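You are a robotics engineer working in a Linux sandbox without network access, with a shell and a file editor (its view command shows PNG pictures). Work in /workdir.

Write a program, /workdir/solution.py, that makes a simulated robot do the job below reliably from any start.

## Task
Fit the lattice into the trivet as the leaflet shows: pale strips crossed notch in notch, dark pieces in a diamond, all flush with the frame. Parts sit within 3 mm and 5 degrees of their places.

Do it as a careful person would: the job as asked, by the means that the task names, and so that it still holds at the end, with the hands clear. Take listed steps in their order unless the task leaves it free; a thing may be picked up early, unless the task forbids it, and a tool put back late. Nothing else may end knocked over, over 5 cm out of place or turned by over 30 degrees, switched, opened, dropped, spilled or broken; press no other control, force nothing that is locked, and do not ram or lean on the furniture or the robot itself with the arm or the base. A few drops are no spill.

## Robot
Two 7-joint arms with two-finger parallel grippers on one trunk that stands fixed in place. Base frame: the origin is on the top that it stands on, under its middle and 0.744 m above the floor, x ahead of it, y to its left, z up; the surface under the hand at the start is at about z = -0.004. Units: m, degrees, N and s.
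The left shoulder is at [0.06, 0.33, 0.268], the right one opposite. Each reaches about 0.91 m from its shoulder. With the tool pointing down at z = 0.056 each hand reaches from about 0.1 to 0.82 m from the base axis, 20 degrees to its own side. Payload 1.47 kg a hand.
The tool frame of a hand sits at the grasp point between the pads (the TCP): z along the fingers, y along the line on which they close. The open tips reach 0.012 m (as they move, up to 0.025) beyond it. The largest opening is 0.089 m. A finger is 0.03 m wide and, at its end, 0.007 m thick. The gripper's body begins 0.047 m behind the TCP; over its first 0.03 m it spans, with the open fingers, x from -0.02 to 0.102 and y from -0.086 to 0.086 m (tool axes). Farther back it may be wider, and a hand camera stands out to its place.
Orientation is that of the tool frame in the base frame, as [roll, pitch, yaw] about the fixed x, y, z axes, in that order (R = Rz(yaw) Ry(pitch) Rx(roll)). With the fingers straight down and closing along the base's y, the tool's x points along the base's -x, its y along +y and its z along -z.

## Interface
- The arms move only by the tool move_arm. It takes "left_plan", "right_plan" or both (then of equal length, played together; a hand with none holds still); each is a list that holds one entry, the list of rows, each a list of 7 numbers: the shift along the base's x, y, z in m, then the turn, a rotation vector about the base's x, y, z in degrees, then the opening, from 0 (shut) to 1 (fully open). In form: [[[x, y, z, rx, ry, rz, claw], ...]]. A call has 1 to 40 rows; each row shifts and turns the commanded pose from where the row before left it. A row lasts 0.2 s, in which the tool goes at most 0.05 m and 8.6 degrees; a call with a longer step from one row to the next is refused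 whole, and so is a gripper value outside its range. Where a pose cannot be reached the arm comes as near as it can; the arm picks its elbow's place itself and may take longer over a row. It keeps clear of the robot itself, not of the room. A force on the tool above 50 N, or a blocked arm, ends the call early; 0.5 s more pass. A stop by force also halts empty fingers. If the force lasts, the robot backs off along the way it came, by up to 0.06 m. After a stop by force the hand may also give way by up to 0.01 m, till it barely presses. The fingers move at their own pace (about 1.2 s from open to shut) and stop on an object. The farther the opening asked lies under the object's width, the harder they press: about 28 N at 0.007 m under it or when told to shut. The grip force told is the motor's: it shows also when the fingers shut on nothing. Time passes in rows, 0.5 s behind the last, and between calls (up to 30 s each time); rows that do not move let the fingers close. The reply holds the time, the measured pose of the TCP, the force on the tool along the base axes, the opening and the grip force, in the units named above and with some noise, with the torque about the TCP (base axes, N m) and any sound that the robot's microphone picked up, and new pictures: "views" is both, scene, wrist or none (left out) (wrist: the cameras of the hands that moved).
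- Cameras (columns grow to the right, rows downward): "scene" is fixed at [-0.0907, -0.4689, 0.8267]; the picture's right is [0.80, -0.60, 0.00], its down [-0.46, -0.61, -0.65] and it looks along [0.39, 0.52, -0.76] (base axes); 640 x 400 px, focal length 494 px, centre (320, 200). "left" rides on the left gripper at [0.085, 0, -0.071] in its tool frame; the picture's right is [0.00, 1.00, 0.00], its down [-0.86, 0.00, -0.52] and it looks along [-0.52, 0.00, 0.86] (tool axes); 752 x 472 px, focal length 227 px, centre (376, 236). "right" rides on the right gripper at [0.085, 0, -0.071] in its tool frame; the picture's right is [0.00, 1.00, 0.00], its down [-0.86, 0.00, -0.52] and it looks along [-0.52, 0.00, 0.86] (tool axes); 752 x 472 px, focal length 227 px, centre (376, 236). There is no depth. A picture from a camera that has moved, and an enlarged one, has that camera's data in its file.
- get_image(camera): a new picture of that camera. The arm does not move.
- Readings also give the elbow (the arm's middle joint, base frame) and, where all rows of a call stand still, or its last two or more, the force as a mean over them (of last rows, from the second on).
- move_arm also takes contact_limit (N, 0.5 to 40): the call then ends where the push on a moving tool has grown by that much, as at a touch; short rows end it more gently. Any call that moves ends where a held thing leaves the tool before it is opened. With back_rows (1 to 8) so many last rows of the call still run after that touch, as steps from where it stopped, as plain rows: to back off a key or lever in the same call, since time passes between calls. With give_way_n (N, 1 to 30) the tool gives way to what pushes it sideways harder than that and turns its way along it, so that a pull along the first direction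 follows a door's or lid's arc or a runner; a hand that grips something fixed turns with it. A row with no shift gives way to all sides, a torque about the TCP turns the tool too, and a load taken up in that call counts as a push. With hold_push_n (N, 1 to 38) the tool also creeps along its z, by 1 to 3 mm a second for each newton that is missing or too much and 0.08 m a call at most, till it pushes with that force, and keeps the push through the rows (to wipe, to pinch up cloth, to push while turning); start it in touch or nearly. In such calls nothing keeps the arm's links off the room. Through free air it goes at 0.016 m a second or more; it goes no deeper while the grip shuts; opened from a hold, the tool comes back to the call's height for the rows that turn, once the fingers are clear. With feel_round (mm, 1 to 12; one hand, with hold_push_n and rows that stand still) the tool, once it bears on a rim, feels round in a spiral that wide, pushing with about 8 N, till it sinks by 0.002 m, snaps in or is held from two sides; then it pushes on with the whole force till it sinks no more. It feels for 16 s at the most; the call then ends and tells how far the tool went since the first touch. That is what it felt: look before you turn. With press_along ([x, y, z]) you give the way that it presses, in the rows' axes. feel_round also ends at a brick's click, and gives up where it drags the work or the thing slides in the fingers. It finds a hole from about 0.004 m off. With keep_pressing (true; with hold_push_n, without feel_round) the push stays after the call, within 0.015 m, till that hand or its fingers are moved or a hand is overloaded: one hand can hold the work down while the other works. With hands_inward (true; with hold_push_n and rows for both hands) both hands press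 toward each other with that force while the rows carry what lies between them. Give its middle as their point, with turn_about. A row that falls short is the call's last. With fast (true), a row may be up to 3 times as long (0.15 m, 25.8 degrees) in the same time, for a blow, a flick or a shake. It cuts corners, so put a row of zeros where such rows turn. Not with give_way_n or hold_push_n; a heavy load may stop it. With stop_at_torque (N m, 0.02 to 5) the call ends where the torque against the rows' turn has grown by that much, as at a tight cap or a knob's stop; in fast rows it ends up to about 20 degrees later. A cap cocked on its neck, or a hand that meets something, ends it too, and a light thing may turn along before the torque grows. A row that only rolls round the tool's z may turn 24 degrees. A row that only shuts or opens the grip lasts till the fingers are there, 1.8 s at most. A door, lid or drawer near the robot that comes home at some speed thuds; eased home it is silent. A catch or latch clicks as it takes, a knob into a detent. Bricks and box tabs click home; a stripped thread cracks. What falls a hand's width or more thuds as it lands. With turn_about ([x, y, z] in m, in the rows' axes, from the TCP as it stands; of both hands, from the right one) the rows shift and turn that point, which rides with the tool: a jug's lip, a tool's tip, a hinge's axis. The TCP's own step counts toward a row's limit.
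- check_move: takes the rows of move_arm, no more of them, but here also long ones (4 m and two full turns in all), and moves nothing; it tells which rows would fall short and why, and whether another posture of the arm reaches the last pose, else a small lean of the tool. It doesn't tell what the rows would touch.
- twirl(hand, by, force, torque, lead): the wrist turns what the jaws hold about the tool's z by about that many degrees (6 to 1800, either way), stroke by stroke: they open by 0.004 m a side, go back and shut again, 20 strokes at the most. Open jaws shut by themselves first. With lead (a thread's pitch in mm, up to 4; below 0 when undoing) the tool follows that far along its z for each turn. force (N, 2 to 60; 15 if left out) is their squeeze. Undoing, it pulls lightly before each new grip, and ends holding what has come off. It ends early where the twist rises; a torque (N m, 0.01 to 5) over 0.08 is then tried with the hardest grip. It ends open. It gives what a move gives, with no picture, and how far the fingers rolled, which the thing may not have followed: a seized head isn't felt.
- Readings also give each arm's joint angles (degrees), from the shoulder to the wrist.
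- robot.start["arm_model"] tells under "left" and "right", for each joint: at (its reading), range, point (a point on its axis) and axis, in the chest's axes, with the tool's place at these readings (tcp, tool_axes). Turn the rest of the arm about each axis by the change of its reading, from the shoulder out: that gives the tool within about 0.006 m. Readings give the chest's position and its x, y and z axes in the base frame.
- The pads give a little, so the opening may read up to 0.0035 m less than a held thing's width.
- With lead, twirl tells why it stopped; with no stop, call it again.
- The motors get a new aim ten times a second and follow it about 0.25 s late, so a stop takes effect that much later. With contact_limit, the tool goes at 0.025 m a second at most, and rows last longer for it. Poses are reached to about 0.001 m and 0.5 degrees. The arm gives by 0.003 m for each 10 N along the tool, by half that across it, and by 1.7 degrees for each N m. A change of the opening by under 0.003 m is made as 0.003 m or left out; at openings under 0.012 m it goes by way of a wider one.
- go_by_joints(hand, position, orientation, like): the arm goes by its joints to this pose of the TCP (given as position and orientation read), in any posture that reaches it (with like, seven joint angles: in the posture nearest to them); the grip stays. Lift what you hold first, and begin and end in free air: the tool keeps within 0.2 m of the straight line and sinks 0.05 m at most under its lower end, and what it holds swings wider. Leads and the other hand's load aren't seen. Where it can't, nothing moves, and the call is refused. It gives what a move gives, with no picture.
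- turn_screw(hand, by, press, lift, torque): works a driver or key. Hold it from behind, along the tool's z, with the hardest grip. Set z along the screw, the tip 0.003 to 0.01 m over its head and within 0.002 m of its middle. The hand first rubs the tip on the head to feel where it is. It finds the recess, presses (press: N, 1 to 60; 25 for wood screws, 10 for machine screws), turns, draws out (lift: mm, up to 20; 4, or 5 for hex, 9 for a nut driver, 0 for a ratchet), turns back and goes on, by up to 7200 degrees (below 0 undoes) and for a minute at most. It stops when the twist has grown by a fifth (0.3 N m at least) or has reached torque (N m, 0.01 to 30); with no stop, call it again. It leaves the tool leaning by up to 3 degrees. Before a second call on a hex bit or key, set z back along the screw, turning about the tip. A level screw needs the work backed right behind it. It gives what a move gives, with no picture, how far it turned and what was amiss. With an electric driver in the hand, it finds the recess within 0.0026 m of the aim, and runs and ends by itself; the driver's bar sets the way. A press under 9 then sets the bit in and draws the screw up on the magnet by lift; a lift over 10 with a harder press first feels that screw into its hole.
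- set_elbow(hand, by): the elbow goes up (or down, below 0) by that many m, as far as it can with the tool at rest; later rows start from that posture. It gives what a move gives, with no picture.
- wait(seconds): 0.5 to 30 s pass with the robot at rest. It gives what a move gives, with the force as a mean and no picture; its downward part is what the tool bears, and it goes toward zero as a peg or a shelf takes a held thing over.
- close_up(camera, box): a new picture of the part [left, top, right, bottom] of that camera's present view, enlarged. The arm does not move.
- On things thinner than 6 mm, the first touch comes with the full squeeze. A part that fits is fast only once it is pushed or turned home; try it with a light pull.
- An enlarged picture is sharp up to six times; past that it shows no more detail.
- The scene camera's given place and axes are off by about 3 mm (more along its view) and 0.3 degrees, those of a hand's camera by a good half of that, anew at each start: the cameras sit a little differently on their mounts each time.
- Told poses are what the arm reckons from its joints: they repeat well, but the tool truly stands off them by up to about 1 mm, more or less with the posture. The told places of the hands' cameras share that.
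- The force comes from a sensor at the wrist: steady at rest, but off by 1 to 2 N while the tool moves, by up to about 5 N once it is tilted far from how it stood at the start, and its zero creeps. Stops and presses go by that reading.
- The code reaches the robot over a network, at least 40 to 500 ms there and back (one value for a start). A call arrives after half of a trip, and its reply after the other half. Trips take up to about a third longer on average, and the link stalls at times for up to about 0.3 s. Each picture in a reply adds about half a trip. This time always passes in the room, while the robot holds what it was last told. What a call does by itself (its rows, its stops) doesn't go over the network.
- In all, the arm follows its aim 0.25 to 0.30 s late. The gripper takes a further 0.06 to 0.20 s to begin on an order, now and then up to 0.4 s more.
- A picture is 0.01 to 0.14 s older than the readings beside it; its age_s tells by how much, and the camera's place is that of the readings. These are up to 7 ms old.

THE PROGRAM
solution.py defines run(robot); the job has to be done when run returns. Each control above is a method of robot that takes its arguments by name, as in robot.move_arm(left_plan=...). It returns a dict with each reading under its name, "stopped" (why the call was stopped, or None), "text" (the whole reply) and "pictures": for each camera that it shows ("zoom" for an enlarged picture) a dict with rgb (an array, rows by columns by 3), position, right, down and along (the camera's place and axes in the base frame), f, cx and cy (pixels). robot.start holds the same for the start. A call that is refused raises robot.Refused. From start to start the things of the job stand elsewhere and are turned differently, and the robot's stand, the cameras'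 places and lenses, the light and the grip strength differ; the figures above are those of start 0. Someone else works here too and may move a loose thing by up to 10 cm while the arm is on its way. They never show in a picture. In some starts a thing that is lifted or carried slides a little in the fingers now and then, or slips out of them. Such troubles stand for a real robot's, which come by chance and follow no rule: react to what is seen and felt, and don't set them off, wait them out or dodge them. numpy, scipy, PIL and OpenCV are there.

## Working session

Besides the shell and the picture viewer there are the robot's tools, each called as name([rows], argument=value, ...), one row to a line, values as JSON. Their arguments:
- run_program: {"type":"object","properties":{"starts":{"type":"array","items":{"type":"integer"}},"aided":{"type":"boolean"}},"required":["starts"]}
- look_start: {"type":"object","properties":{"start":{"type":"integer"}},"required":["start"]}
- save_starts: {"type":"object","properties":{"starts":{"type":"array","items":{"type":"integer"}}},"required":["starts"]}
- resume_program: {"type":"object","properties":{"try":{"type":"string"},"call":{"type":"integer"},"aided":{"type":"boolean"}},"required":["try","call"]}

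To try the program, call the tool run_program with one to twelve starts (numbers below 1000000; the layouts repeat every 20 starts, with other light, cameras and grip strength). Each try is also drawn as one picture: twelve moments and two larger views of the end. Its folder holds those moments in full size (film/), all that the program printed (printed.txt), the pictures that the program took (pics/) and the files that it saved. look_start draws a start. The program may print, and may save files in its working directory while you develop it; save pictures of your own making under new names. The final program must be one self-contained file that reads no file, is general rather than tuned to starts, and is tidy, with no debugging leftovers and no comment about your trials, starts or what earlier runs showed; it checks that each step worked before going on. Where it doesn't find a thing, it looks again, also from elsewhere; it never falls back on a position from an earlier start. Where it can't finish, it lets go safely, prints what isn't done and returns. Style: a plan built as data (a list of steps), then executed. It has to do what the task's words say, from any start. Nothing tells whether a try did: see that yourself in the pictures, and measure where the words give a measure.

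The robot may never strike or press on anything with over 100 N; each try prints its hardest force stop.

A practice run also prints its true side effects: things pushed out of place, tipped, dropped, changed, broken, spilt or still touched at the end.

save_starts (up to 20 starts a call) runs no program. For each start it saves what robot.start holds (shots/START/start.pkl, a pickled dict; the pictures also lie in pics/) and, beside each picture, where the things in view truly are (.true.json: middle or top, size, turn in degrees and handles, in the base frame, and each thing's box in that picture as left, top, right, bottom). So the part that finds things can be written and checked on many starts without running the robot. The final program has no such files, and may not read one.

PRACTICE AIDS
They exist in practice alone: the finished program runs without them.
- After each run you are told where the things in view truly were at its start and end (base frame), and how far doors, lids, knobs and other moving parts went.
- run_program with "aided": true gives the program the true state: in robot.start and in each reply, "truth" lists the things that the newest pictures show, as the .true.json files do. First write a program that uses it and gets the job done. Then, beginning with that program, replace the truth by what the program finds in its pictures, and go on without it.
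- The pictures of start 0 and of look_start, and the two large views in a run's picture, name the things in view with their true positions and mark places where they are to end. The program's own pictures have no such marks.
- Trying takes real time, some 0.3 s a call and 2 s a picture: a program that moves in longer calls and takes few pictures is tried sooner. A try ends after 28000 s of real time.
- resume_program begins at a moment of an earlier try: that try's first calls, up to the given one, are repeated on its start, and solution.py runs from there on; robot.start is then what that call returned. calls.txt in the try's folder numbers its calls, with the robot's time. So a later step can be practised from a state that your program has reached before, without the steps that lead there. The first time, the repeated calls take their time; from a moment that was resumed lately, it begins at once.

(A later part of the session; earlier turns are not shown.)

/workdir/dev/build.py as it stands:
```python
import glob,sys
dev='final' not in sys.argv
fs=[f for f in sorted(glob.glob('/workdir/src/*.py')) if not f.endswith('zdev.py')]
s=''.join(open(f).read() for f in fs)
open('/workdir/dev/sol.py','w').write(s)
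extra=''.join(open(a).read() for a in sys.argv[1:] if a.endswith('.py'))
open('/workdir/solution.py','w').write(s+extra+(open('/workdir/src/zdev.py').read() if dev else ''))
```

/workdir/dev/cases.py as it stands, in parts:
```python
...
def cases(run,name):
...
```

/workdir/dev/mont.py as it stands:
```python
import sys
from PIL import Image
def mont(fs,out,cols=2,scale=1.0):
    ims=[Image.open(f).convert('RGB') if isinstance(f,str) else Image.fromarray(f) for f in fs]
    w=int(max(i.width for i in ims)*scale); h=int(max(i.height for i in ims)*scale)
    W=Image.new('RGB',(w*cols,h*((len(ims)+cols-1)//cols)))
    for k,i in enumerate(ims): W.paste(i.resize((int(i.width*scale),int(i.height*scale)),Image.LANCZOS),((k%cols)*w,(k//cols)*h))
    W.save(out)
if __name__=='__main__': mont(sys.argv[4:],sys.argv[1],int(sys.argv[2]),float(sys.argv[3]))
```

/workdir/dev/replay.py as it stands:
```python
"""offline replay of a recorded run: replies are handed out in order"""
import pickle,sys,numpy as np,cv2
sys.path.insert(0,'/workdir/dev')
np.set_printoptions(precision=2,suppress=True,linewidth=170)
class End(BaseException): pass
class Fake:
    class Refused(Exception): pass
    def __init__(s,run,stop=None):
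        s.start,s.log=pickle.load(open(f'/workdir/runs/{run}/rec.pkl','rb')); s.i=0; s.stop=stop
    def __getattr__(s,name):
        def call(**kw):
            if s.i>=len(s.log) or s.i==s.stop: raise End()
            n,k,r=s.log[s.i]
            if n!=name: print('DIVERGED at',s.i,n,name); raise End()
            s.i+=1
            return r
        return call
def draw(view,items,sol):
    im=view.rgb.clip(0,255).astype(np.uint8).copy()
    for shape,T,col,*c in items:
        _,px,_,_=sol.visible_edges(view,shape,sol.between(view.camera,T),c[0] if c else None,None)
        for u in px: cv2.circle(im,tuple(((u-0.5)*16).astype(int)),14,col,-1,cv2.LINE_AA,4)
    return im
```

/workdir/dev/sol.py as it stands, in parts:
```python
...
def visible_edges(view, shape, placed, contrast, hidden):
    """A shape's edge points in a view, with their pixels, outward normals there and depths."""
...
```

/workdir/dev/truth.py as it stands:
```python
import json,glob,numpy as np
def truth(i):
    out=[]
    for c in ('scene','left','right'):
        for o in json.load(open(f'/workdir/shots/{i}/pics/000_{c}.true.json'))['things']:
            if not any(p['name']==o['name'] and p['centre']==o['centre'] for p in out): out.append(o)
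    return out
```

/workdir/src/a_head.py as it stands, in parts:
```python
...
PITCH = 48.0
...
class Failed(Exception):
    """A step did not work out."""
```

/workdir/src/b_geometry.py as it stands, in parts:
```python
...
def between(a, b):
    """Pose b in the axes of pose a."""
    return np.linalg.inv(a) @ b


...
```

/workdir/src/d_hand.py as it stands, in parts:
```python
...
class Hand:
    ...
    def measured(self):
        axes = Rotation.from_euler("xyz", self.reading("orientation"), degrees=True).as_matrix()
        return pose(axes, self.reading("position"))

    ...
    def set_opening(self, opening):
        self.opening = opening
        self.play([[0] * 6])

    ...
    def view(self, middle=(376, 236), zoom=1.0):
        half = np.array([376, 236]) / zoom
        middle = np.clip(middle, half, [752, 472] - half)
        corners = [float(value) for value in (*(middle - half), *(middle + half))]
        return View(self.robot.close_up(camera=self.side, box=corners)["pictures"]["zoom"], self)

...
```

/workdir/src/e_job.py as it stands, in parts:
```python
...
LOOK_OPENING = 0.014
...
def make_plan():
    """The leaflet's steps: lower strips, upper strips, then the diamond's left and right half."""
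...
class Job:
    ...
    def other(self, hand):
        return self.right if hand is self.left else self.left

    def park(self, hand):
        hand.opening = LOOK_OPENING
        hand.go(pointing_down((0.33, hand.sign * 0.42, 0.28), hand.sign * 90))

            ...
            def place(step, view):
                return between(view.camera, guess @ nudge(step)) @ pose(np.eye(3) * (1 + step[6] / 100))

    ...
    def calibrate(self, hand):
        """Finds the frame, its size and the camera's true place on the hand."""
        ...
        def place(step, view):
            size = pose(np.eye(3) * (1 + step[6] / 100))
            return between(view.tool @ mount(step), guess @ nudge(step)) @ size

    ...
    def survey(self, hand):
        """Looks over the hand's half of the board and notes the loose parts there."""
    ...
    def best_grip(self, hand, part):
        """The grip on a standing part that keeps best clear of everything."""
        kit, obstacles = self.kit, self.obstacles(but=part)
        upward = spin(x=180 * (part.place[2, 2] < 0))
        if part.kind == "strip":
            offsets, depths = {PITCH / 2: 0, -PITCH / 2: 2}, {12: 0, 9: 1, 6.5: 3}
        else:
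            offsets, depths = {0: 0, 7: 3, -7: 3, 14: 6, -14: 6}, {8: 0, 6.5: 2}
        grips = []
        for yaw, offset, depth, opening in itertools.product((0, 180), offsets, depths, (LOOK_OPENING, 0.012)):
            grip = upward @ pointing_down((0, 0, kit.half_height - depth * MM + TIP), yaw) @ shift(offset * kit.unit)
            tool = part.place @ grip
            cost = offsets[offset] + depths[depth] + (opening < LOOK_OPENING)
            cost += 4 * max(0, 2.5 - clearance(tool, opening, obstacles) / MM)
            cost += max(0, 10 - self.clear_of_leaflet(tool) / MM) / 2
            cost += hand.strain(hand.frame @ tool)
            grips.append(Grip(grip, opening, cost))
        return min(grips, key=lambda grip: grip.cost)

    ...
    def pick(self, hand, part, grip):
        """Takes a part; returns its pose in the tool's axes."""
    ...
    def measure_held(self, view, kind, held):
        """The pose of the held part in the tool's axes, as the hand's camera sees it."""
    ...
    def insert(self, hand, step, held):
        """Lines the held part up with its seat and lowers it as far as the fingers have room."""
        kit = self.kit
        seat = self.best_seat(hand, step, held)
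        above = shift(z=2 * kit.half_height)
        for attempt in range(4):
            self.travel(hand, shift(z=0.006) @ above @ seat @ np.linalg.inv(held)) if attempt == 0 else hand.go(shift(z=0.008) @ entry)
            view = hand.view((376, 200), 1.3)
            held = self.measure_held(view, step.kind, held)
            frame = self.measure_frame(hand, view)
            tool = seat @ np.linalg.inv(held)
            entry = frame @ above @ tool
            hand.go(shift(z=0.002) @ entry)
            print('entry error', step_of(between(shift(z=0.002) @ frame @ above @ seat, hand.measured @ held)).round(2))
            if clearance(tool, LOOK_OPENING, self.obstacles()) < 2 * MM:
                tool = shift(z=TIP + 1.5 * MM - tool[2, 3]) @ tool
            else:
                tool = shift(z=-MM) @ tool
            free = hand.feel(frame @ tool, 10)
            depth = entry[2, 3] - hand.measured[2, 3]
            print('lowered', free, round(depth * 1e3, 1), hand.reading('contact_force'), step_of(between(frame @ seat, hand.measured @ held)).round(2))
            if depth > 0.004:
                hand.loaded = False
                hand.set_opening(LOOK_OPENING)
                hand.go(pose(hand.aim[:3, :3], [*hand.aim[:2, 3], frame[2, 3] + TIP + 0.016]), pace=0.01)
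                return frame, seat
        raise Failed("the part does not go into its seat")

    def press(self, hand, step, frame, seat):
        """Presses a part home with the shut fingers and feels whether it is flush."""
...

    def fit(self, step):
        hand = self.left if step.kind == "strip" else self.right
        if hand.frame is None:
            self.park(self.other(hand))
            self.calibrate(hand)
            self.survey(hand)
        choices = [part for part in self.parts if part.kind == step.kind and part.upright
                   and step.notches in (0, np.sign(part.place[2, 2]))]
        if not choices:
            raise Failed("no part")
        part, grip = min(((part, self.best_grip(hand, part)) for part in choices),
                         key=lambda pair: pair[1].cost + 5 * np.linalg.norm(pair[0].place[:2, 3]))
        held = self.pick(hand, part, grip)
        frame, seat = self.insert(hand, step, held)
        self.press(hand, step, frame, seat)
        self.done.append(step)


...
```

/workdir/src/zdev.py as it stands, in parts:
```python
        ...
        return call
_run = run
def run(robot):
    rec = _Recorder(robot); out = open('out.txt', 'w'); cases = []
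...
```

View /tmp/m.png

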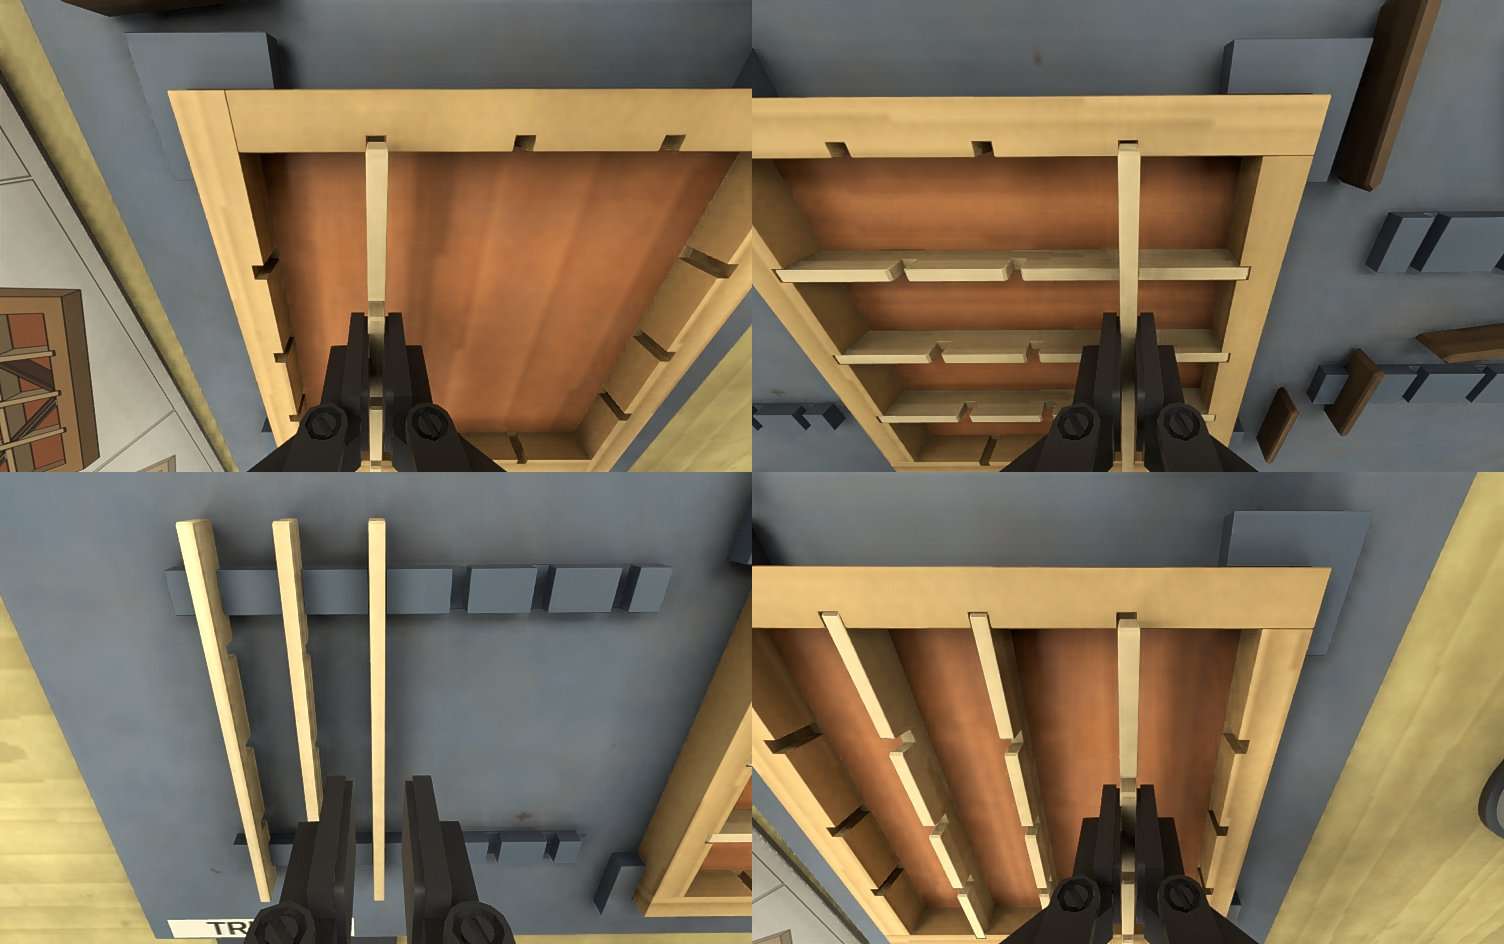

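```bash
cd /workdir && python3 - <<'E'
s=open('src/e_job.py').read()
s=s.replace('''            view = hand.view((376, 200), 1.3)
            held = self.measure_held(view, step.kind, held)
''','''            view = hand.view((376, 245), 1.3)
            held = self.measure_held(view if step.kind == "strip" else hand.view((376, 262), 3), step.kind, held)
            debug_truth(hand, held)
''')
s=s.replace("{PITCH / 2: 0, -PITCH / 2: 2}, {12: 0","{PITCH / 2: 0, 0: 4}, {12: 0")
old=s[s.index("    def fit(self, step):"):]
new='''    def attempt(self, hand, step):
        choices = [part for part in self.parts if part.kind == step.kind and part.upright
                   and step.notches in (0, np.sign(part.place[2, 2]))]
        if not choices:
            raise Failed("no part")
        part, grip = min(((part, self.best_grip(hand, part)) for part in choices),
                         key=lambda pair: pair[1].cost + 5 * np.linalg.norm(pair[0].place[:2, 3]))
        held = self.pick(hand, part, grip)
        frame, seat = self.insert(hand, step, held)
        self.press(hand, step, frame, seat)
        self.done.append(step)

    def fit(self, step):
        hand = self.left if step.kind == "strip" else self.right
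        if hand.frame is None:
            self.park(self.other(hand))
            self.calibrate(hand)
            self.survey(hand)
        for _ in range(2):
            try:
                return self.attempt(hand, step)
            except Failed as trouble:
                print('TROUBLE', trouble)
                if hand.loaded:
                    raise
                hand.set_opening(LOOK_OPENING)
                self.survey(hand)
        raise Failed("gave up")


def run(robot):
    job = Job(robot)
    for step in make_plan():
        print('=====', step.name)
        try:
            job.fit(step)
        except Failed as trouble:
            print("not done:", step.name, trouble)
            break
    job.park(job.right)
    job.park(job.left)
'''
s=s.replace(old,new)
open('src/e_job.py','w').write(s)
s=open('src/zdev.py').read()
s=s.replace("_run = run\n",'''def debug_truth(hand, held):
    things = hand.robot.log[-1][2].get('truth')
    if things:
        W = hand.measured @ held
        o = min(things, key=lambda o: np.linalg.norm(W[:3, 3] - o['centre']))
        print('  truth-held', (hand.measured[:3, :3].T @ (o['centre'] - W[:3, 3]) * 1e3).round(1), 'tilt', o['tilt'], round((o['foot_top_z'][1] - o['foot_top_z'][0]) * 1e3), 'mine', round(math.degrees(math.acos(abs(W[2, 2]))), 1))
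_run = run
''')
open('src/zdev.py','w').write(s)
E
python3 dev/build.py
```

```text
(no output)
```

run_program(starts=[0,1,2,3], aided=true)

```text
start 0: the program ran to its end; ended at 551 s after 345 calls; force stops 0; side effects: none; picture: runs/011_start0/film.png
truly, at the start (base frame, m): notched strip middle [0.307, 0.185, 0.019], turned 1.0 degrees; notched strip middle [0.305, 0.281, 0.019], turned 1.0 degrees; notched strip middle [0.306, 0.217, 0.019], turned 1.0 degrees; notched strip middle [0.304, 0.314, 0.019], turned 1.0 degrees; notched strip middle [0.306, 0.249, 0.019], turned 1.0 degrees; notched strip middle [0.303, 0.346, 0.019], turned 1.0 degrees; pointed piece middle [0.273, -0.16, 0.019], turned 1.0 degrees; pointed piece middle [0.238, -0.126, 0.017], turned -1.0 degrees; pointed piece middle [0.314, -0.218, 0.017], turned -79.0 degrees; pointed piece middle [0.319, -0.325, 0.017], turned 156.0 degrees; pointed piece middle [0.421, -0.111, 0.017], turned -174.0 degrees; pointed piece middle [0.42, -0.187, 0.017], turned -144.0 degrees; pointed piece middle [0.369, -0.237, 0.019], turned 1.0 degrees; pointed piece middle [0.461, -0.284, 0.017], turned -24.0 degrees; lattice trivet leaflet middle [0.592, 0.001, 0.129], turned -87.0 degrees; lattice frame middle [0.311, 0.02, 0.019], turned -89.0 degrees
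truly, at the end (base frame, m): notched strip middle [0.359, 0.021, 0.022], turned -89.0 degrees; notched strip middle [0.313, -0.028, 0.022], turned 1.0 degrees; notched strip middle [0.312, 0.02, 0.022], turned -89.0 degrees; notched strip middle [0.312, 0.02, 0.022], turned 1.0 degrees; notched strip middle [0.264, 0.018, 0.022], turned -89.0 degrees; notched strip middle [0.31, 0.067, 0.022], turned 1.0 degrees; pointed piece middle [0.334, 0.091, 0.022], turned 136.0 degrees; pointed piece middle [0.382, 0.045, 0.022], turned 136.0 degrees; pointed piece middle [0.383, -0.002, 0.022], turned -134.0 degrees; pointed piece middle [0.29, -0.052, 0.022], turned -43.0 degrees; pointed piece middle [0.242, -0.006, 0.022], turned -44.0 degrees; pointed piece middle [0.286, 0.09, 0.022], turned -133.0 degrees; pointed piece middle [0.24, 0.041, 0.022], turned 46.0 degrees; pointed piece middle [0.337, -0.051, 0.022], turned 46.0 degrees

start 1: the program ran to its end; ended at 593 s after 410 calls; force stops 0; side effects: none; picture: runs/011_start1/film.png
truly, at the start (base frame, m): notched strip middle [0.336, 0.171, 0.02], turned -6.0 degrees; notched strip middle [0.346, 0.266, 0.02], turned -6.0 degrees; notched strip middle [0.33, 0.142, 0.018], turned 180.0 degrees; notched strip middle [0.349, 0.297, 0.02], turned -6.0 degrees; notched strip middle [0.342, 0.234, 0.02], turned -6.0 degrees; notched strip middle [0.352, 0.329, 0.02], turned -6.0 degrees; pointed piece middle [0.255, -0.13, 0.018], turned 165.0 degrees; pointed piece middle [0.421, -0.218, 0.018], turned 103.0 degrees; pointed piece middle [0.412, -0.32, 0.018], turned 49.0 degrees; pointed piece middle [0.422, -0.271, 0.018], turned -172.0 degrees; pointed piece middle [0.307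, -0.161, 0.018], turned -105.0 degrees; pointed piece middle [0.435, -0.152, 0.018], turned 111.0 degrees; pointed piece middle [0.225, -0.356, 0.018], turned 71.0 degrees; pointed piece middle [0.343, -0.372, 0.018], turned 149.0 degrees; lattice frame middle [0.319, 0.008, 0.02], turned -96.0 degrees; lattice trivet leaflet middle [0.605, 0.01, 0.13], turned -95.0 degrees
truly, at the end (base frame, m): notched strip middle [0.32, 0.008, 0.023], turned -96.0 degrees; notched strip middle [0.315, -0.038, 0.023], turned -6.0 degrees; notched strip middle [0.366, 0.003, 0.023], turned 84.0 degrees; notched strip middle [0.32, 0.008, 0.023], turned -6.0 degrees; notched strip middle [0.273, 0.013, 0.023], turned -96.0 degrees; notched strip middle [0.324, 0.055, 0.023], turned -6.0 degrees; pointed piece middle [0.35, 0.075, 0.023], turned -50.0 degrees; pointed piece middle [0.253, 0.039, 0.023], turned 39.0 degrees; pointed piece middle [0.336, -0.064, 0.023], turned -141.0 degrees; pointed piece middle [0.289, -0.059, 0.023], turned -51.0 degrees; pointed piece middle [0.392, 0.024, 0.023], turned -51.0 degrees; pointed piece middle [0.304, 0.08, 0.023], turned 39.0 degrees; pointed piece middle [0.214, -0.352, 0.011], turned 71.0 degrees; pointed piece middle [0.387, -0.022, 0.023], turned -141.0 degrees

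start 2: the program ran to its end; ended at 142 s after 97 calls; force stops 0; side effects: none; picture: runs/011_start2/film.png
truly, at the start (base frame, m): notched strip middle [0.39, 0.16, 0.017], turned 2.0 degrees; notched strip middle [0.344, 0.253, 0.018], turned 2.0 degrees; notched strip middle [0.27, 0.121, 0.016], turned 4.0 degrees; notched strip middle [0.343, 0.284, 0.018], turned 2.0 degrees; notched strip middle [0.345, 0.221, 0.018], turned 2.0 degrees; notched strip middle [0.342, 0.316, 0.018], turned 2.0 degrees; pointed piece middle [0.388, -0.135, 0.016], turned -179.0 degrees; pointed piece middle [0.452, -0.203, 0.016], turned -12.0 degrees; pointed piece middle [0.494, -0.323, 0.016], turned 162.0 degrees; pointed piece middle [0.347, -0.345, 0.016], turned 171.0 degrees; pointed piece middle [0.368, -0.199, 0.016], turned -81.0 degrees; pointed piece middle [0.487, 0.002, 0.016], turned -79.0 degrees; pointed piece middle [0.412, -0.36, 0.016], turned 119.0 degrees; pointed piece middle [0.489, -0.253, 0.016], turned 179.0 degrees; lattice frame middle [0.353, -0.003, 0.018], turned -88.0 degrees; blue jig board middle [0.353, -0.003, 0.007], turned -88.0 degrees
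truly, at the end (base frame, m): notched strip middle [0.4, -0.001, 0.02], turned -88.0 degrees; notched strip middle [0.344, 0.253, 0.018], turned 2.0 degrees; notched strip middle [0.27, 0.121, 0.016], turned 4.0 degrees; notched strip middle [0.343, 0.284, 0.018], turned 2.0 degrees; notched strip middle [0.354, -0.004, 0.02], turned -88.0 degrees; notched strip middle [0.342, 0.316, 0.018], turned 2.0 degrees; pointed piece middle [0.388, -0.135, 0.016], turned -179.0 degrees; pointed piece middle [0.452, -0.203, 0.016], turned -12.0 degrees; pointed piece middle [0.494, -0.324, 0.016], turned 162.0 degrees; pointed piece middle [0.347, -0.345, 0.016], turned 171.0 degrees; pointed piece middle [0.368, -0.199, 0.016], turned -81.0 degrees; pointed piece middle [0.487, 0.002, 0.016], turned -79.0 degrees; pointed piece middle [0.412, -0.36, 0.016], turned 119.0 degrees; pointed piece middle [0.489, -0.253, 0.016], turned 179.0 degrees

start 3: the program ran to its end; ended at 420 s after 252 calls; force stops 0; side effects: none; picture: runs/011_start3/film.png
truly, at the start (base frame, m): notched strip middle [0.356, 0.197, 0.022], turned 6.0 degrees; notched strip middle [0.345, 0.296, 0.022], turned 6.0 degrees; notched strip middle [0.353, 0.23, 0.022], turned 6.0 degrees; notched strip middle [0.342, 0.328, 0.022], turned 6.0 degrees; notched strip middle [0.349, 0.263, 0.022], turned 6.0 degrees; notched strip middle [0.338, 0.361, 0.022], turned 6.0 degrees; pointed piece middle [0.517, -0.154, 0.02], turned 108.0 degrees; pointed piece middle [0.316, -0.144, 0.02], turned 126.0 degrees; pointed piece middle [0.471, -0.338, 0.02], turned 166.0 degrees; pointed piece middle [0.392, -0.293, 0.02], turned 111.0 degrees; pointed piece middle [0.385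, -0.118, 0.02], turned -38.0 degrees; pointed piece middle [0.473, -0.146, 0.02], turned 92.0 degrees; pointed piece middle [0.428, -0.199, 0.02], turned -76.0 degrees; pointed piece middle [0.488, -0.232, 0.02], turned -100.0 degrees; lattice frame middle [0.375, 0.029, 0.022], turned -84.0 degrees; blue jig board middle [0.375, 0.029, 0.01], turned -84.0 degrees
truly, at the end (base frame, m): notched strip middle [0.423, 0.034, 0.025], turned -83.0 degrees; notched strip middle [0.38, -0.02, 0.025], turned 6.0 degrees; notched strip middle [0.375, 0.029, 0.025], turned -84.0 degrees; notched strip middle [0.375, 0.028, 0.025], turned 6.0 degrees; notched strip middle [0.326, 0.023, 0.025], turned -84.0 degrees; notched strip middle [0.369, 0.077, 0.025], turned 6.0 degrees; pointed piece middle [0.517, -0.154, 0.02], turned 108.0 degrees; pointed piece middle [0.342, 0.098, 0.025], turned 51.0 degrees; pointed piece middle [0.471, -0.338, 0.02], turned 166.0 degrees; pointed piece middle [0.392, -0.293, 0.02], turned 111.0 degrees; pointed piece middle [0.445, 0.061, 0.025], turned -39.0 degrees; pointed piece middle [0.391, 0.103, 0.025], turned 141.0 degrees; pointed piece middle [0.299, 0.039, 0.029], turned -117.0 degrees; pointed piece middle [0.488, -0.232, 0.02], turned -100.0 degrees
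```

```bash
cd /workdir && cat > dev/brief.py <<'E'
import sys,re,glob
for pat in sys.argv[1:]:
  for d in sorted(glob.glob(f'/workdir/runs/{pat}*')):
    s=open(d+'/out.txt').read().replace('np.float64','')
    s=re.sub(r'\[ +','[',s); s=re.sub(r'  +',' ',s); s=re.sub(r' \]',']',s)
    print('#####',d.split('/')[-1]); print(s)
E
python3 dev/brief.py 011_start0 | sed -n '30,200p' | grep -v -e grip -e 'entry error' -e '] frame' | cut -c1-150; python3 dev/brief.py 011_start1 011_start2 011_start3 | grep -e '####' -e TROUBLE -e STOPPED -e 'not done' -e survey -e touched | cut -c1-420
```

```text
[70] pressed False 0.21 [0.1 0.8 1.2]
[71] ===== lower strip 3
[74] sight [-0.8 -0.6 0.1 0. 0.2 -0.] 0.96 cost 0.1
[82] held [0.21 -0.14 -0.61 0.01 0.01 -0.2] 0.77
[82] truth-held [-0.3 0.9 -0.8] tilt 0 21 mine 0.2
[84] lowered False 7.9 [0.4 0.2 0.9] [-0.04 0.06 10.96 0.15 -0.17 -0.11]
[88] pressed False 3.43 [-0.1 0.4 1.5]
[91] pressed False -0.28 [0.1 0.9 1.1]
[92] ===== upper strip 1
[95] sight [-0.9 0.5 -0.1 0. -0.5 -0.] 0.99 cost 0.1
[103] held [0.72 -0.03 -4.24 -0. 1.97 0.02] 0.81
[105] lowered False 14.9 [-0.1 0.4 1.] [0.48 0.03 -4.23 -0.19 -0.44 0.08]
[109] pressed False -0.11 [0. -0.2 1.1]
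[112] pressed False -0.09 [0. 0.4 1.2]
[113] ===== upper strip 2
[116] sight [-0.3 0.7 -0.1 0. -0.6 0.1] 0.94 cost 0.0
[124] held [0.83 -0.07 -2.19 -0.02 0.65 -0.06] 0.74
[124] truth-held [-0.4 0. 1.2] tilt 180 18 mine 0.7
[126] lowered True 17.2 [-1.7 1.1 5.5] [0.59 0.52 -1.58 -0.02 0.44 0.12]
[130] pressed False 0.01 [-0.1 0.7 1.]
[133] pressed False 0.04 [0.5 0.3 1.2]
[134] ===== upper strip 3
[137] sight [-0.4 1.3 -0.1 0. -0.8 -0.] 0.99 cost 0.0
[145] held [1.4 -0.04 -3.16 -0. 1.45 0.14] 0.82
[145] truth-held [-1. 0.3 2.4] tilt 180 20 mine 1.5
[147] lowered True 16.2 [-0.5 1.4 6.9] [0.97 0.11 -2.55 0.06 0.62 0.05]
[151] pressed False 0.23 [-0.1 0.3 1.5]
[154] pressed False -0.05 [-0.3 0.8 1.4]
[155] ===== left piece 1
[160] find [-1.69 -0.45 8.42 0. -0. -1.63 -1.15] 0.87
[166] cal [-0.67 0.08 0.41 0. -0. 0.12 -0.32 -0.43 0.43 0.08 0.16 -0.1] 0.75
[168] rise -0.0020289341742128104 0.0009853682455493566 [0.31165756 0.02052294 0.0308] 1.4923381668846554
[181] survey [('p', [-77.0, -144.0, -13.0], 1, (1.0)), ('p', [-1.0, -345.0, -13.0], 1, (1.0)), ('p', [103.0, -209.0, -13.0], 1, (1.0)), ('p', [-4.0, -
[183] sight [-0.2 0. -0. -0. 0. -0.] 1.0 cost 0.3
[192] held [0.02 -0.29 0.28 -0.01 0.4 -0.16] 0.95
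[192] truth-held [-0.1 -0.9 0.9] tilt 0 19 mine 0.2
[194] lowered True 9.4 [-0.5 -0.1 0.] [-0.08 -0.09 9.56 -0.07 0.2 -0.03]
[198] pressed False 0.02 [-0.3 0.3 0.6]
[199] ===== left piece 2
[202] sight [-0.4 0.2 0. 0. 0.1 -0.] 1.0 cost 0.2
[211] held [0.46 0.26 -1.56 0.03 0.39 -0.25] 0.94
[211] truth-held [-0.8 -0.3 0.7] tilt 1 19 mine 0.3
[213] lowered True 7.9 [-0.2 0. 0.] [-0.38 -0.1 11.05 0.05 0.23 0.03]
[217] pressed False -0.25 [-0.2 0.1 1.]
[218] ===== left piece 3
[222] sight [0.2 -0.8 -0. 0. -0. 0.1] 1.0 cost 0.1
[232] held [0.06 -0.08 0.23 -0. 0.56 -0.24] 0.94
[232] truth-held [-1.2 0.8 0.7] tilt 0 19 mine 0.5
[234] lowered True 9.6 [-0.3 -0.2 -0.1] [0.34 -0.21 9.41 -0.14 -0.01 0.2]
[238] pressed False 0.12 [-0.7 -0.6 1.8]
[239] ===== left piece 4
[242] sight [-0.5 -0.1 0. 0. 0.1 -0.1] 1.0 cost 0.1
[251] held [0.8 0.24 0.13 0.01 0.5 -0.27] 0.96
[251] truth-held [-1.3 0.3 0.3] tilt 0 19 mine 0.5
[253] lowered True 9.9 [-0.1 0.4 0.1] [0.15 -0.38 9.09 0.32 -0.01 0.18]
[257] pressed False 0.35 [-0.3 -0.4 1.5]
[258] ===== right piece 1
[261] sight [0.1 -0. -0. -0. 0. 0.] 1.0 cost 0.4
[270] held [0.32 0.02 0.03 0.01 0.33 -0.32] 0.95
[270] truth-held [-1.5 0.4 1.] tilt 0 19 mine 0.2
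[272] lowered True 9.3 [-0.4 0. -0.1] [0.08 0.05 9.7 0. -0.06 -0.2]
[276] pressed False 0.1 [-0.4 -0.4 1.]
[277] ===== right piece 2
[281] sight [-0.2 0.5 -0. -0. 0. 0.2] 0.75 cost 0.2
[291] held [0.22 -0.23 0.28 -0.03 0.36 -0.01] 0.91
[291] truth-held [-1. -0.1 -0.1] tilt 1 19 mine 0.4
[293] lowered True 8.8 [0.2 2.5 0.8] [-0.53 -0.11 10.22 -0.05 0.09 0.23]
[297] pressed False 0.15 [-0.5 -0.2 1.4]
[298] ===== right piece 3
[301] sight [-0.4 0.5 -0. -0. -0. 0.2] 1.0 cost 0.1
[310] held [0. -0.11 0.33 -0.03 0.43 0.08] 0.94
[310] truth-held [-0.7 -0. 0.6] tilt 1 19 mine 0.4
[312] lowered False 1.3 [-0.3 -0.1 -0.1] [1.04 1.1 17.71 0.09 -0.38 -0.35]
[315] held [0.08 0.03 -0.28 0.02 -1.07 -0.15] 0.96
[315] truth-held [-0.8 -0. -0.1] tilt 1 20 mine 1.0
[317] lowered True 9.3 [-2.9 1.5 1.6] [0.06 0.03 9.7 -0.02 0.15 -0.11]
[321] pressed False -0.37 [-0.2 -0.4 1.1]
[322] ===== right piece 4
[326] sight [0.7 -0.6 -0. -0. -0. 0.2] 1.0 cost 2.7
[336] held [-0.17 -0.31 -0.03 -0.01 0.6 -0.16] 0.96
[336] truth-held [-1.1 -0.5 1.] tilt 1 19 mine 0.7
[338] lowered True 11.2 [-0.7 0.1 0.1] [0.04 -0.13 7.82 0.03 0.1 0.1]
[342] pressed False -0.31 [-0.3 0.1 0.8]

##### 011_start1
[26] survey [('s', [1.0, 227.0, -13.0], 1, (1.0)), ('s', [1.0, 259.0, -13.0], -1, (0.99)), ('s', [-2.0, 134.0, -13.0], 1, (0.98)), ('s', [1.0, 323.0, -13.0], -1, (0.97)), ('s', [1.0, 164.0, -13.0], 1, (0.97)), ('s', [1.0, 291.0, -13.0], -1, (0.97))]
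[185] survey [('p', [-57.0, -372.0, -13.0], 1, (1.0)), ('p', [62.0, -377.0, -13.0], 1, (1.0)), ('p', [6.0, -170.0, -13.0], 1, (1.0)), ('p', [125.0, -216.0, -13.0], 1, (1.0)), ('p', [-49.0, -144.0, -13.0], 1, (1.0)), ('p', [126.0, -318.0, -13.0], 1, (1.0)), ('p', [133.0, -148.0, -13.0], 1, (0.91)), ('p', [132.0, -267.0, -13.0], 1, (0.75))]
[192] STOPPED stopped in row 1 (right hand): the held thing left the tool; the commanded pose is now the measured one
[192] TROUBLE the part slipped out of the fingers
[206] survey [('p', [62.0, -377.0, -13.0], 1, (1.0)), ('p', [7.0, -171.0, -13.0], 1, (1.0)), ('p', [-57.0, -372.0, -13.0], 1, (1.0)), ('p', [125.0, -216.0, -13.0], 1, (1.0)), ('p', [-49.0, -144.0, -13.0], 1, (1.0)), ('p', [126.0, -317.0, -13.0], 1, (1.0)), ('p', [133.0, -148.0, -13.0], 1, (0.89)), ('p', [132.0, -267.0, -13.0], 1, (0.75))]
[315] TROUBLE the fingers did not close on the part
[330] survey [('p', [127.0, -318.0, -13.0], 1, (1.0)), ('p', [-68.0, -369.0, -21.0], 0, (1.0)), ('p', [133.0, -267.0, -13.0], 1, (0.75))]
[381] TROUBLE no part
[395] survey [('p', [-68.0, -370.0, -21.0], 0, (1.0))]
[395] TROUBLE no part
[408] survey [('p', [-68.0, -369.0, -21.0], 0, (1.0))]
[408] not done: right piece 4 gave up
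##### 011_start2
[26] survey [('s', [0.0, 256.0, -13.0], -1, (1.0)), ('s', [-0.0, 225.0, -13.0], 1, (1.0)), ('s', [43.0, 162.0, -13.0], 1, (0.99)), ('s', [-0.0, 288.0, -12.0], -1, (0.98)), ('s', [0.0, 320.0, -13.0], -1, (0.98)), ('s', [-130.0, 125.0, -13.0], -1, (0.75)), ('p', [134.0, 1.0, -13.0], 1, (1.0))]
[30] pick touched 0.0020667190937726024
[68] TROUBLE no part
[82] survey [('s', [0.0, 256.0, -13.0], -1, (1.0)), ('s', [0.0, 288.0, -12.0], -1, (0.98)), ('s', [0.0, 320.0, -13.0], -1, (0.98)), ('p', [134.0, 1.0, -13.0], 1, (1.0))]
[82] TROUBLE no part
[95] survey [('s', [0.0, 256.0, -13.0], -1, (0.99)), ('s', [0.0, 288.0, -12.0], -1, (0.98)), ('s', [0.0, 320.0, -13.0], -1, (0.97)), ('p', [134.0, 1.0, -13.0], 1, (1.0))]
[95] not done: lower strip 3 gave up
##### 011_start3
[26] survey [('s', [-1.0, 236.0, -13.0], 1, (0.99)), ('s', [-1.0, 335.0, -13.0], -1, (0.98)), ('s', [-1.0, 269.0, -13.0], -1, (0.98)), ('s', [-1.0, 302.0, -13.0], -1, (0.97)), ('s', [-1.0, 203.0, -13.0], 1, (0.97)), ('s', [-0.0, 170.0, -13.0], 1, (0.96))]
[177] survey [('p', [53.0, -375.0, -14.0], 1, (1.0)), ('p', [78.0, -185.0, -14.0], 1, (1.0)), ('p', [-78.0, -165.0, -14.0], 1, (1.0)), ('p', [-7.0, -146.0, -14.0], 1, (1.0)), ('p', [121.0, -196.0, -14.0], 1, (1.0)), ('p', [82.0, -272.0, -14.0], 1, (1.0)), ('p', [-20.0, -321.0, -14.0], 1, (1.0)), ('p', [27.0, -232.0, -14.0], 1, (0.99))]
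[249] TROUBLE the right hand did not get where it should
[249] not done: left piece 4 the right hand did not get where it should
```

```bash
cd /workdir && cat > dev/calls.py <<'E'
import pickle,sys,numpy as np
run=sys.argv[1]; s,log=pickle.load(open(f'/workdir/runs/{run}/rec.pkl','rb'))
for i in range(int(sys.argv[2]),min(int(sys.argv[3]),len(log))+1):
    n,k,r=log[i-1]
    if n!='move_arm' or not isinstance(r,dict): print(i,n); continue
    for h in ('left','right'):
        if h+'_plan' in k:
            p=np.array(k[h+'_plan'][0]); t=p.sum(0)
            print(i,h[0],len(p),'d',(t[:3]*1e3).round(1).tolist(),t[3:6].round(1).tolist(),'cl',k.get('contact_limit'),'t',r['t'],r[h+'_position'],r[h+'_orientation'],'w',r[h+'_grip_width'],r[h+'_contact_force'],'j7',r[h+'_joint angles'][6],(r['stopped'] or '')[:70], r.get('sound',''))
E
python3 dev/brief.py 011_start1 | grep -E '^\[(18[5-9]|19[0-2]|30[5-9]|31[0-5])\]' | cut -c1-120; python3 dev/calls.py 011_start1 188 192;  python3 dev/calls.py 011_start1 308 316; python3 dev/brief.py 011_start3 | tail -12; python3 dev/calls.py 011_start3 238 252
```

```text
[185] survey [('p', [-57.0, -372.0, -13.0], 1, (1.0)), ('p', [62.0, -377.0, -13.0], 1, (1.0)), ('p', [6.0, -170.0, -13.0
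[187] sight [0.2 0.7 -0. -0. -0. 0.3] 1.0 cost 0.2
[190] grip 0.0055 [-0.1 -0.5 0.]
[192] STOPPED stopped in row 1 (right hand): the held thing left the tool; the commanded pose is now the measured one
[192] TROUBLE the part slipped out of the fingers
[308] pressed False 0.79 [-0.6 -0.5 1.5]
[309] ===== right piece 2
[312] sight [-0.1 0.9 -0. -0. -0. -0.] 0.75 cost 0.4
[315] grip 0.0 [0. -0.1 2.]
[315] TROUBLE the fingers did not close on the part
188 r 2 d [-0.7, 0.4, -55.0] [0.0, -0.0, 0.3] cl None t 291.0 [0.3076, -0.161, 0.0641] [-179.8, -0.3, 75.5] w 0.0139 [0.2, -0.3, 0.1] j7 -37.2  
189 r 5 d [-0.0, 0.0, -20.0] [-0.0, -0.0, 0.0] cl 4 t 292.7 [0.308, -0.1607, 0.0437] [-179.8, -0.4, 75.5] w 0.0139 [-0.1, -0.3, 0.2] j7 -38.3  
190 r 1 d [0.0, 0.0, 0.0] [0.0, 0.0, 0.0] cl None t 294.2 [0.3081, -0.1607, 0.0437] [-179.8, -0.4, 75.5] w 0.0055 [-0.1, -0.5, 0.0] j7 -38.3  
191 r 3 d [0.0, 0.0, 30.0] [0.0, 0.0, 0.0] cl None t 295.4 [0.3083, -0.1614, 0.0744] [-179.9, -0.4, 75.5] w 0.0055 [0.1, -0.3, -0.1] j7 -37.1  
192 r 1 d [-0.0, -0.0, 22.1] [0.0, -0.0, 0.0] cl None t 296.3 [0.3082, -0.1612, 0.0918] [-179.9, -0.4, 75.4] w 0.0 [0.1, -0.2, -0.3] j7 -35.7 stopped in row 1 (right hand): the held thing left the tool; the comma 
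308 r 12 d [-0.1, 0.0, -23.9] [0.0, -0.0, -0.0] cl 12 t 455.0 [0.387, -0.0207, 0.056] [179.9, -0.1, 39.3] w 0.0 [-0.6, -0.5, 1.5] j7 4.5 stopped in row 12 (right hand): the force on the tool changed by as mu 
309 r 1 d [-0.0, 0.0, 15.2] [0.0, 0.0, 0.0] cl None t 455.9 [0.3859, -0.0215, 0.0708] [179.9, -0.2, 39.3] w 0.0 [-0.1, -0.1, -0.4] j7 4.5  
310 r 1 d [-0.0, -0.0, 25.3] [-0.0, 0.0, -0.0] cl None t 457.4 [0.3864, -0.021, 0.0963] [179.9, -0.2, 39.3] w 0.0139 [0.2, 0.0, 0.0] j7 4.5  
311 r 13 d [-160.3, -335.2, 23.0] [0.0, 0.2, 31.7] cl None t 460.8 [0.2254, -0.3563, 0.1182] [179.9, -0.1, 70.8] w 0.0139 [0.0, 0.2, -0.2] j7 -61.1  
312 close_up
313 r 2 d [-0.9, 0.2, -54.8] [-0.0, 0.0, 0.0] cl None t 462.1 [0.2252, -0.3565, 0.0649] [-179.9, -0.3, 70.9] w 0.0139 [0.2, 0.1, -0.5] j7 -35.0  
314 r 6 d [-0.1, 0.0, -20.1] [-0.1, -0.0, 0.0] cl 4 t 463.8 [0.2256, -0.3564, 0.0513] [-179.8, 0.1, 70.7] w 0.0139 [0.1, -0.2, -0.1] j7 -32.7  
315 r 1 d [0.0, 0.0, 0.0] [0.0, 0.0, 0.0] cl None t 465.1 [0.2256, -0.3564, 0.0517] [-179.8, 0.1, 70.7] w 0.0 [0.0, -0.1, 2.0] j7 -32.6  
316 r 1 d [0.0, 0.0, 0.0] [0.0, 0.0, 0.0] cl None t 466.1 [0.2255, -0.3565, 0.0516] [-179.8, 0.1, 70.7] w 0.0139 [0.1, -0.1, -0.1] j7 -32.7  
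[229] entry error [0.02 -1.15 0. 0.02 0.07 -0.18]
[230] lowered True 10.1 [-0.1 0.9 0.4] [0.04 -0.36 9.38 0.02 0.07 -0.08]
[234] pressed False -0.73 [0.1 0.7 1.8]
[235] ===== left piece 4
[238] sight [0. 0.1 -0. -0. -0. -0.] 1.0 cost 0.4
[241] grip 0.006 [0.2 0.3 0.7]
[247] held [5.49 0.62 -5.81 0. 3.47 -0.08] 0.77
[247] truth-held [-6.6 -0.7 6.7] tilt 1 20 mine 3.5
[247] frame [-0.14 0.07 0.09 -0.03 -0.04 -0.04] 0.76
[249] TROUBLE the right hand did not get where it should
[249] not done: left piece 4 the right hand did not get where it should

238 close_up
239 r 2 d [-0.2, 0.1, -54.8] [0.1, -0.0, -0.0] cl None t 401.7 [0.4283, -0.1987, 0.0665] [179.9, 0.2, 104.3] w 0.014 [0.0, 0.6, 0.1] j7 -83.7  
240 r 5 d [-0.1, 0.1, -19.9] [0.0, 0.0, 0.0] cl 4 t 403.4 [0.428, -0.1984, 0.0469] [179.9, 0.1, 104.3] w 0.014 [0.2, 0.5, 0.2] j7 -82.5  
241 r 1 d [0.0, 0.0, 0.0] [0.0, 0.0, 0.0] cl None t 404.8 [0.428, -0.1984, 0.0469] [179.8, 0.2, 104.3] w 0.006 [0.2, 0.3, 0.7] j7 -82.5  
242 r 3 d [0.0, 0.0, 30.0] [0.0, 0.0, 0.0] cl None t 406.2 [0.4276, -0.1989, 0.0766] [179.8, 0.1, 104.3] w 0.006 [-0.1, 0.7, 0.1] j7 -84.2  
243 r 1 d [-0.0, 0.0, 22.2] [0.0, 0.0, 0.0] cl None t 407.1 [0.4276, -0.1989, 0.0993] [179.8, 0.1, 104.4] w 0.006 [-0.3, 0.7, 0.0] j7 -85.3  
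244 r 10 d [-127.3, 242.9, -0.0] [-0.2, -0.1, -52.9] cl None t 409.9 [0.3008, 0.0449, 0.0991] [179.9, 0.1, 51.8] w 0.006 [-0.1, 0.7, 0.4] j7 10.3  
245 r 1 d [-0.1, -0.1, -22.9] [-0.0, -0.0, -0.1] cl None t 410.9 [0.3007, 0.0443, 0.0762] [179.9, 0.1, 51.3] w 0.006 [0.1, 0.5, 0.5] j7 12.9  
246 close_up
247 close_up
248 r 1 d [-3.6, -3.1, -9.5] [-2.8, 2.1, -0.1] cl None t 412.7 [0.2981, 0.0422, 0.0693] [179.5, 3.6, 51.4] w 0.006 [0.6, 2.2, 4.0] j7 13.7  
249 r 1 d [-1.2, -1.0, -2.6] [0.1, 0.2, -0.1] cl None t 413.7 [0.2982, 0.0419, 0.0693] [179.9, 3.4, 51.3] w 0.006 [2.0, 0.7, 8.9] j7 13.2  
250 r 17 d [31.8, -461.9, 210.7] [3.4, -1.1, 38.7] cl None t 418.0 [0.3271, -0.4223, 0.2741] [-179.9, 0.1, 89.7] w 0.014 [-0.1, 0.6, 0.5] j7 -95.0  
251 r 1 d [2.9, 2.3, 5.9] [0.1, -0.1, 0.3] cl None t 419.0 [0.3306, -0.4188, 0.2805] [-179.9, 0.2, 90.2] w 0.014 [0.0, 0.6, 0.2] j7 -95.0  
252 l 1 d [-0.1, -0.1, 0.0] [-0.0, 0.1, -0.0] cl None t 419.9 [0.3305, 0.4206, 0.2792] [-179.7, 0.0, -89.8] w 0.014 [-0.4, -0.2, -0.2] j7 -85.3  
```

```bash
cd /workdir && python3 dev/brief.py 011_start[0123] | grep -e lowered -e '###' | awk '{ $1=""; print }' | cut -c1-100 | grep -v True; python3 dev/brief.py 011_start[0123] | grep 'entry error' | sed 's/.*error \[//; s/\]//' | python3 -c "
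import sys,numpy as np
a=np.loadtxt(sys.stdin); print(len(a),a.mean(0).round(2),a.std(0).round(2),np.abs(a).max(0))"; python3 dev/brief.py 011_start[0123] | grep -A1 '] held' | grep -v -e '^--' -e frame | paste - - | sed 's/\[[0-9]*\] //g' | cut -c1-130 | sed -n '16,50p'
```

```text
 011_start0
 lowered False 1.1 [0.5 0.2 -0.1] [0.29 -0.19 17.83 0.16 -0.19 -0.]
 lowered False 7.9 [0.4 0.2 0.9] [-0.04 0.06 10.96 0.15 -0.17 -0.11]
 lowered False 14.9 [-0.1 0.4 1.] [0.48 0.03 -4.23 -0.19 -0.44 0.08]
 lowered False 1.3 [-0.3 -0.1 -0.1] [1.04 1.1 17.71 0.09 -0.38 -0.35]
 011_start1
 lowered False 0.6 [0.6 -0.1 0.2] [0.15 0.04 18.27 0.04 0.11 0.08]
 lowered False 8.0 [0.3 0.6 1.] [0. 0.3 10.67 0.03 -0.35 -0.04]
 lowered False 0.4 [0.1 0.7 1.4] [0.27 0.1 18.36 0.05 0.06 -0.12]
 lowered False 10.7 [0.1 -0.2 1.] [0.13 0.28 8.27 -0.04 0.46 -0.05]
 lowered False 11.5 [0.4 -0.1 0.4] [0.69 -0.05 -7.49 0.25 -0.48 0.1]
 lowered False 16.3 [1.5 0. 1.2] [0.77 0.51 -2.17 0.03 0.78 -0.03]
 lowered False 15.7 [0.3 0. 0.8] [1.46 0.04 -2.98 0.24 0.41 -0.01]
 lowered False 2.1 [-0.5 -0.2 0.4] [0.39 0.31 16.71 -0.09 -0.18 -0.13]
 lowered False -0.7 [-0.1 -0.1 0.] [0.02 0.9 19.49 0.07 -0.32 0.06]
 lowered False -0.0 [0. 0. -0.2] [-0.23 0.52 18.79 0.21 -0.42 -0.06]
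 011_start2
 011_start3
 lowered False 11.4 [-0.8 0.5 0.7] [0.47 -0.01 8.14 0.08 0.24 -0.07]
 lowered False 10.6 [-0.5 0.5 0.5] [0.31 -0.06 -8.99 0.07 -0.28 0.09]
 lowered False 13.5 [-0.5 0.4 1.3] [1.01 0.07 -5.9 0.1 0.25 -0.18]
 lowered False 15.7 [-0.4 0.3 1.2] [0.11 0.54 -3.48 0.16 0.7 -0.17]
45 [-0.04  0.03 -0.02  0.01  0.01 -0.04] [0.46 0.42 0.39 0.13 0.15 0.15] [1.3  1.16 1.02 0.37 0.4  0.33]
truth-held [-1.1 -0.5 1.] tilt 1 19 mine 0.7	held [-0.29 0.11 0.75 -0.01 -0.28 -0.11] 0.73
truth-held [-0.4 0.8 0.9] tilt 0 20 mine 0.2	held [-0.41 0.23 -0.79 -0.01 0.13 -0.07] 0.75
truth-held [-0.3 0.3 0.6] tilt 0 19 mine 0.1	held [0.05 0.04 -0.06 -0.01 0.06 0.] 0.77
truth-held [-0.1 0.1 1.2] tilt 0 19 mine 0.2	held [-0.16 0.48 -1.24 0.01 0.17 -0.12] 0.73
truth-held [-0.5 0.2 0.7] tilt 0 19 mine 0.1	held [1.38 -0.02 -1.36 0.01 0.5 -0.] 0.75
truth-held [-1.8 -0.3 1.2] tilt 0 19 mine 0.5	held [0.39 -0.05 -3.94 -0.02 1.32 -0.05] 0.69
truth-held [-1.2 -0.3 3.6] tilt 180 19 mine 1.5	held [1.48 0.23 -3.27 -0. 0.94 0.05] 0.86
truth-held [-1.7 -0.3 2.8] tilt 180 18 mine 0.9	held [1.85 -0.26 -4.51 -0.02 1.32 -0.1] 0.68
truth-held [-1.9 -0.3 3.1] tilt 180 19 mine 1.5	held [0.19 -0.39 0.65 0. 0.31 0.17] 0.92
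truth-held [-0.6 0.3 -0.3] tilt 0 19 mine 0.3	held [0.93 -0.91 -0.13 -0.01 -0.9 0.04] 0.9
truth-held [-1.9 0.4 3.7] tilt 0 19 mine 1.0	held [1.03 -0.16 -0.47 0.03 1.19 -0.18] 0.91
truth-held [-1.6 0.5 1.2] tilt 2 19 mine 1.1	held [-0.02 -0.75 1.22 -0.02 -0.06 0.2] 0.95
truth-held [-0.1 0.7 -0.4] tilt 1 19 mine 0.2	held [-0.23 -0.07 0.29 -0.02 -0.23 0.12] 0.94
truth-held [0.8 1.2 -1.4] tilt 1 19 mine 0.2	held [-0.06 -0.1 0.21 0.03 0.65 -0.15] 0.93
truth-held [-1.1 1.2 -0.] tilt 1 19 mine 0.5	held [0.13 -0.44 0.37 -0.04 0.65 0.25] 0.91
truth-held [-1.1 0.9 0.1] tilt 1 18 mine 0.5	held [-0.4 -0.05 0.25 -0.03 -1.09 0.04] 0.92
truth-held [0.4 0.5 -0.7] tilt 2 20 mine 1.1	held [-0.14 -0.02 -0.06 -0.03 -1.26 0.04] 0.95
truth-held [-0.2 0.1 -0.7] tilt 1 20 mine 0.9	held [-0.44 -0.02 0.47 0.04 0.61 -0.32] 0.95
truth-held [-0.3 -0.6 0.2] tilt 1 19 mine 0.6	held [0.62 -0.33 -1.08 0.01 0.54 -0.15] 0.84
truth-held [-0.4 0.6 0.1] tilt 0 19 mine 0.5	held [0.24 -0.49 -0.72 0.01 0.13 -0.11] 0.8
truth-held [0.5 0.6 0.8] tilt 0 19 mine 0.1	held [-0.27 -0.17 -0.47 -0. 0.06 0.17] 0.72
truth-held [-0. -0.4 0.7] tilt 1 20 mine 0.4	held [-0.03 0.24 -0.52 0.01 0.13 0.1] 0.73
truth-held [-0.2 0.4 0.5] tilt 1 19 mine 0.1	held [1.06 0.11 -1.75 0. 0.56 0.09] 0.76
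truth-held [-1.4 0.5 1.3] tilt 0 20 mine 0.6	held [0.95 -0.03 -1.79 -0.01 0.31 0.23] 0.73
truth-held [-2. -0.4 1.7] tilt 180 19 mine 0.3	held [1.42 0.06 -2.4 -0. 0.76 0.36] 0.78
truth-held [-1.2 0.2 2.] tilt 180 19 mine 0.6	held [0.78 0.11 -4.47 0.02 1.88 0.28] 0.66
truth-held [-1.2 -0.3 3.4] tilt 180 19 mine 1.8	held [-0.28 0.05 0.07 -0.01 0.43 -0.14] 0.96
truth-held [-0.9 -0.4 0.6] tilt 1 20 mine 0.3	held [-0.35 0.34 -0.17 0.01 0.47 -0.21] 0.94
truth-held [-0.9 -0.1 1.4] tilt 0 19 mine 0.2	held [0.08 0.56 -0.31 -0.02 0.44 -0.22] 0.96
truth-held [-1.4 -0.3 2.1] tilt 1 19 mine 0.4	held [5.49 0.62 -5.81 0. 3.47 -0.08] 0.77
truth-held [-6.6 -0.7 6.7] tilt 1 20 mine 3.5	
```

```bash
cd /workdir && cat > /tmp/v.py <<'E'
import sys; sys.path.insert(0,'/workdir/dev')
from cases import *; from sol import *
ims=[]
for run,pick in (('011_start3',(-1,-2)),('011_start1',(0,1,2,3))):
    C=[(c,a) for c,a in cases(run,'measure_held') if a[2]=='piece']
    for i in pick:
        c,(job,v,kind,held)=C[i]; print(run,c)
        im=cv2.resize(v.raw[:,290:462],None,fx=1.5,fy=1.5,interpolation=cv2.INTER_CUBIC)
        _,px,_,_=visible_edges(v,job.kit.solid[kind],between(v.hand.mount,held),None,None)
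        im2=im.copy()
        for u in px: cv2.circle(im2,tuple(((u-[290,0])*1.5).astype(int)),1,(0,255,0),-1)
        ims.append((im,im2))
mont([a for a,b in ims]+[b for a,b in ims],'/tmp/m.png',6)
E
python3 /tmp/v.py
```

```text
011_start3 247
011_start3 228
011_start1 217
011_start1 236
011_start1 257
011_start1 278
```

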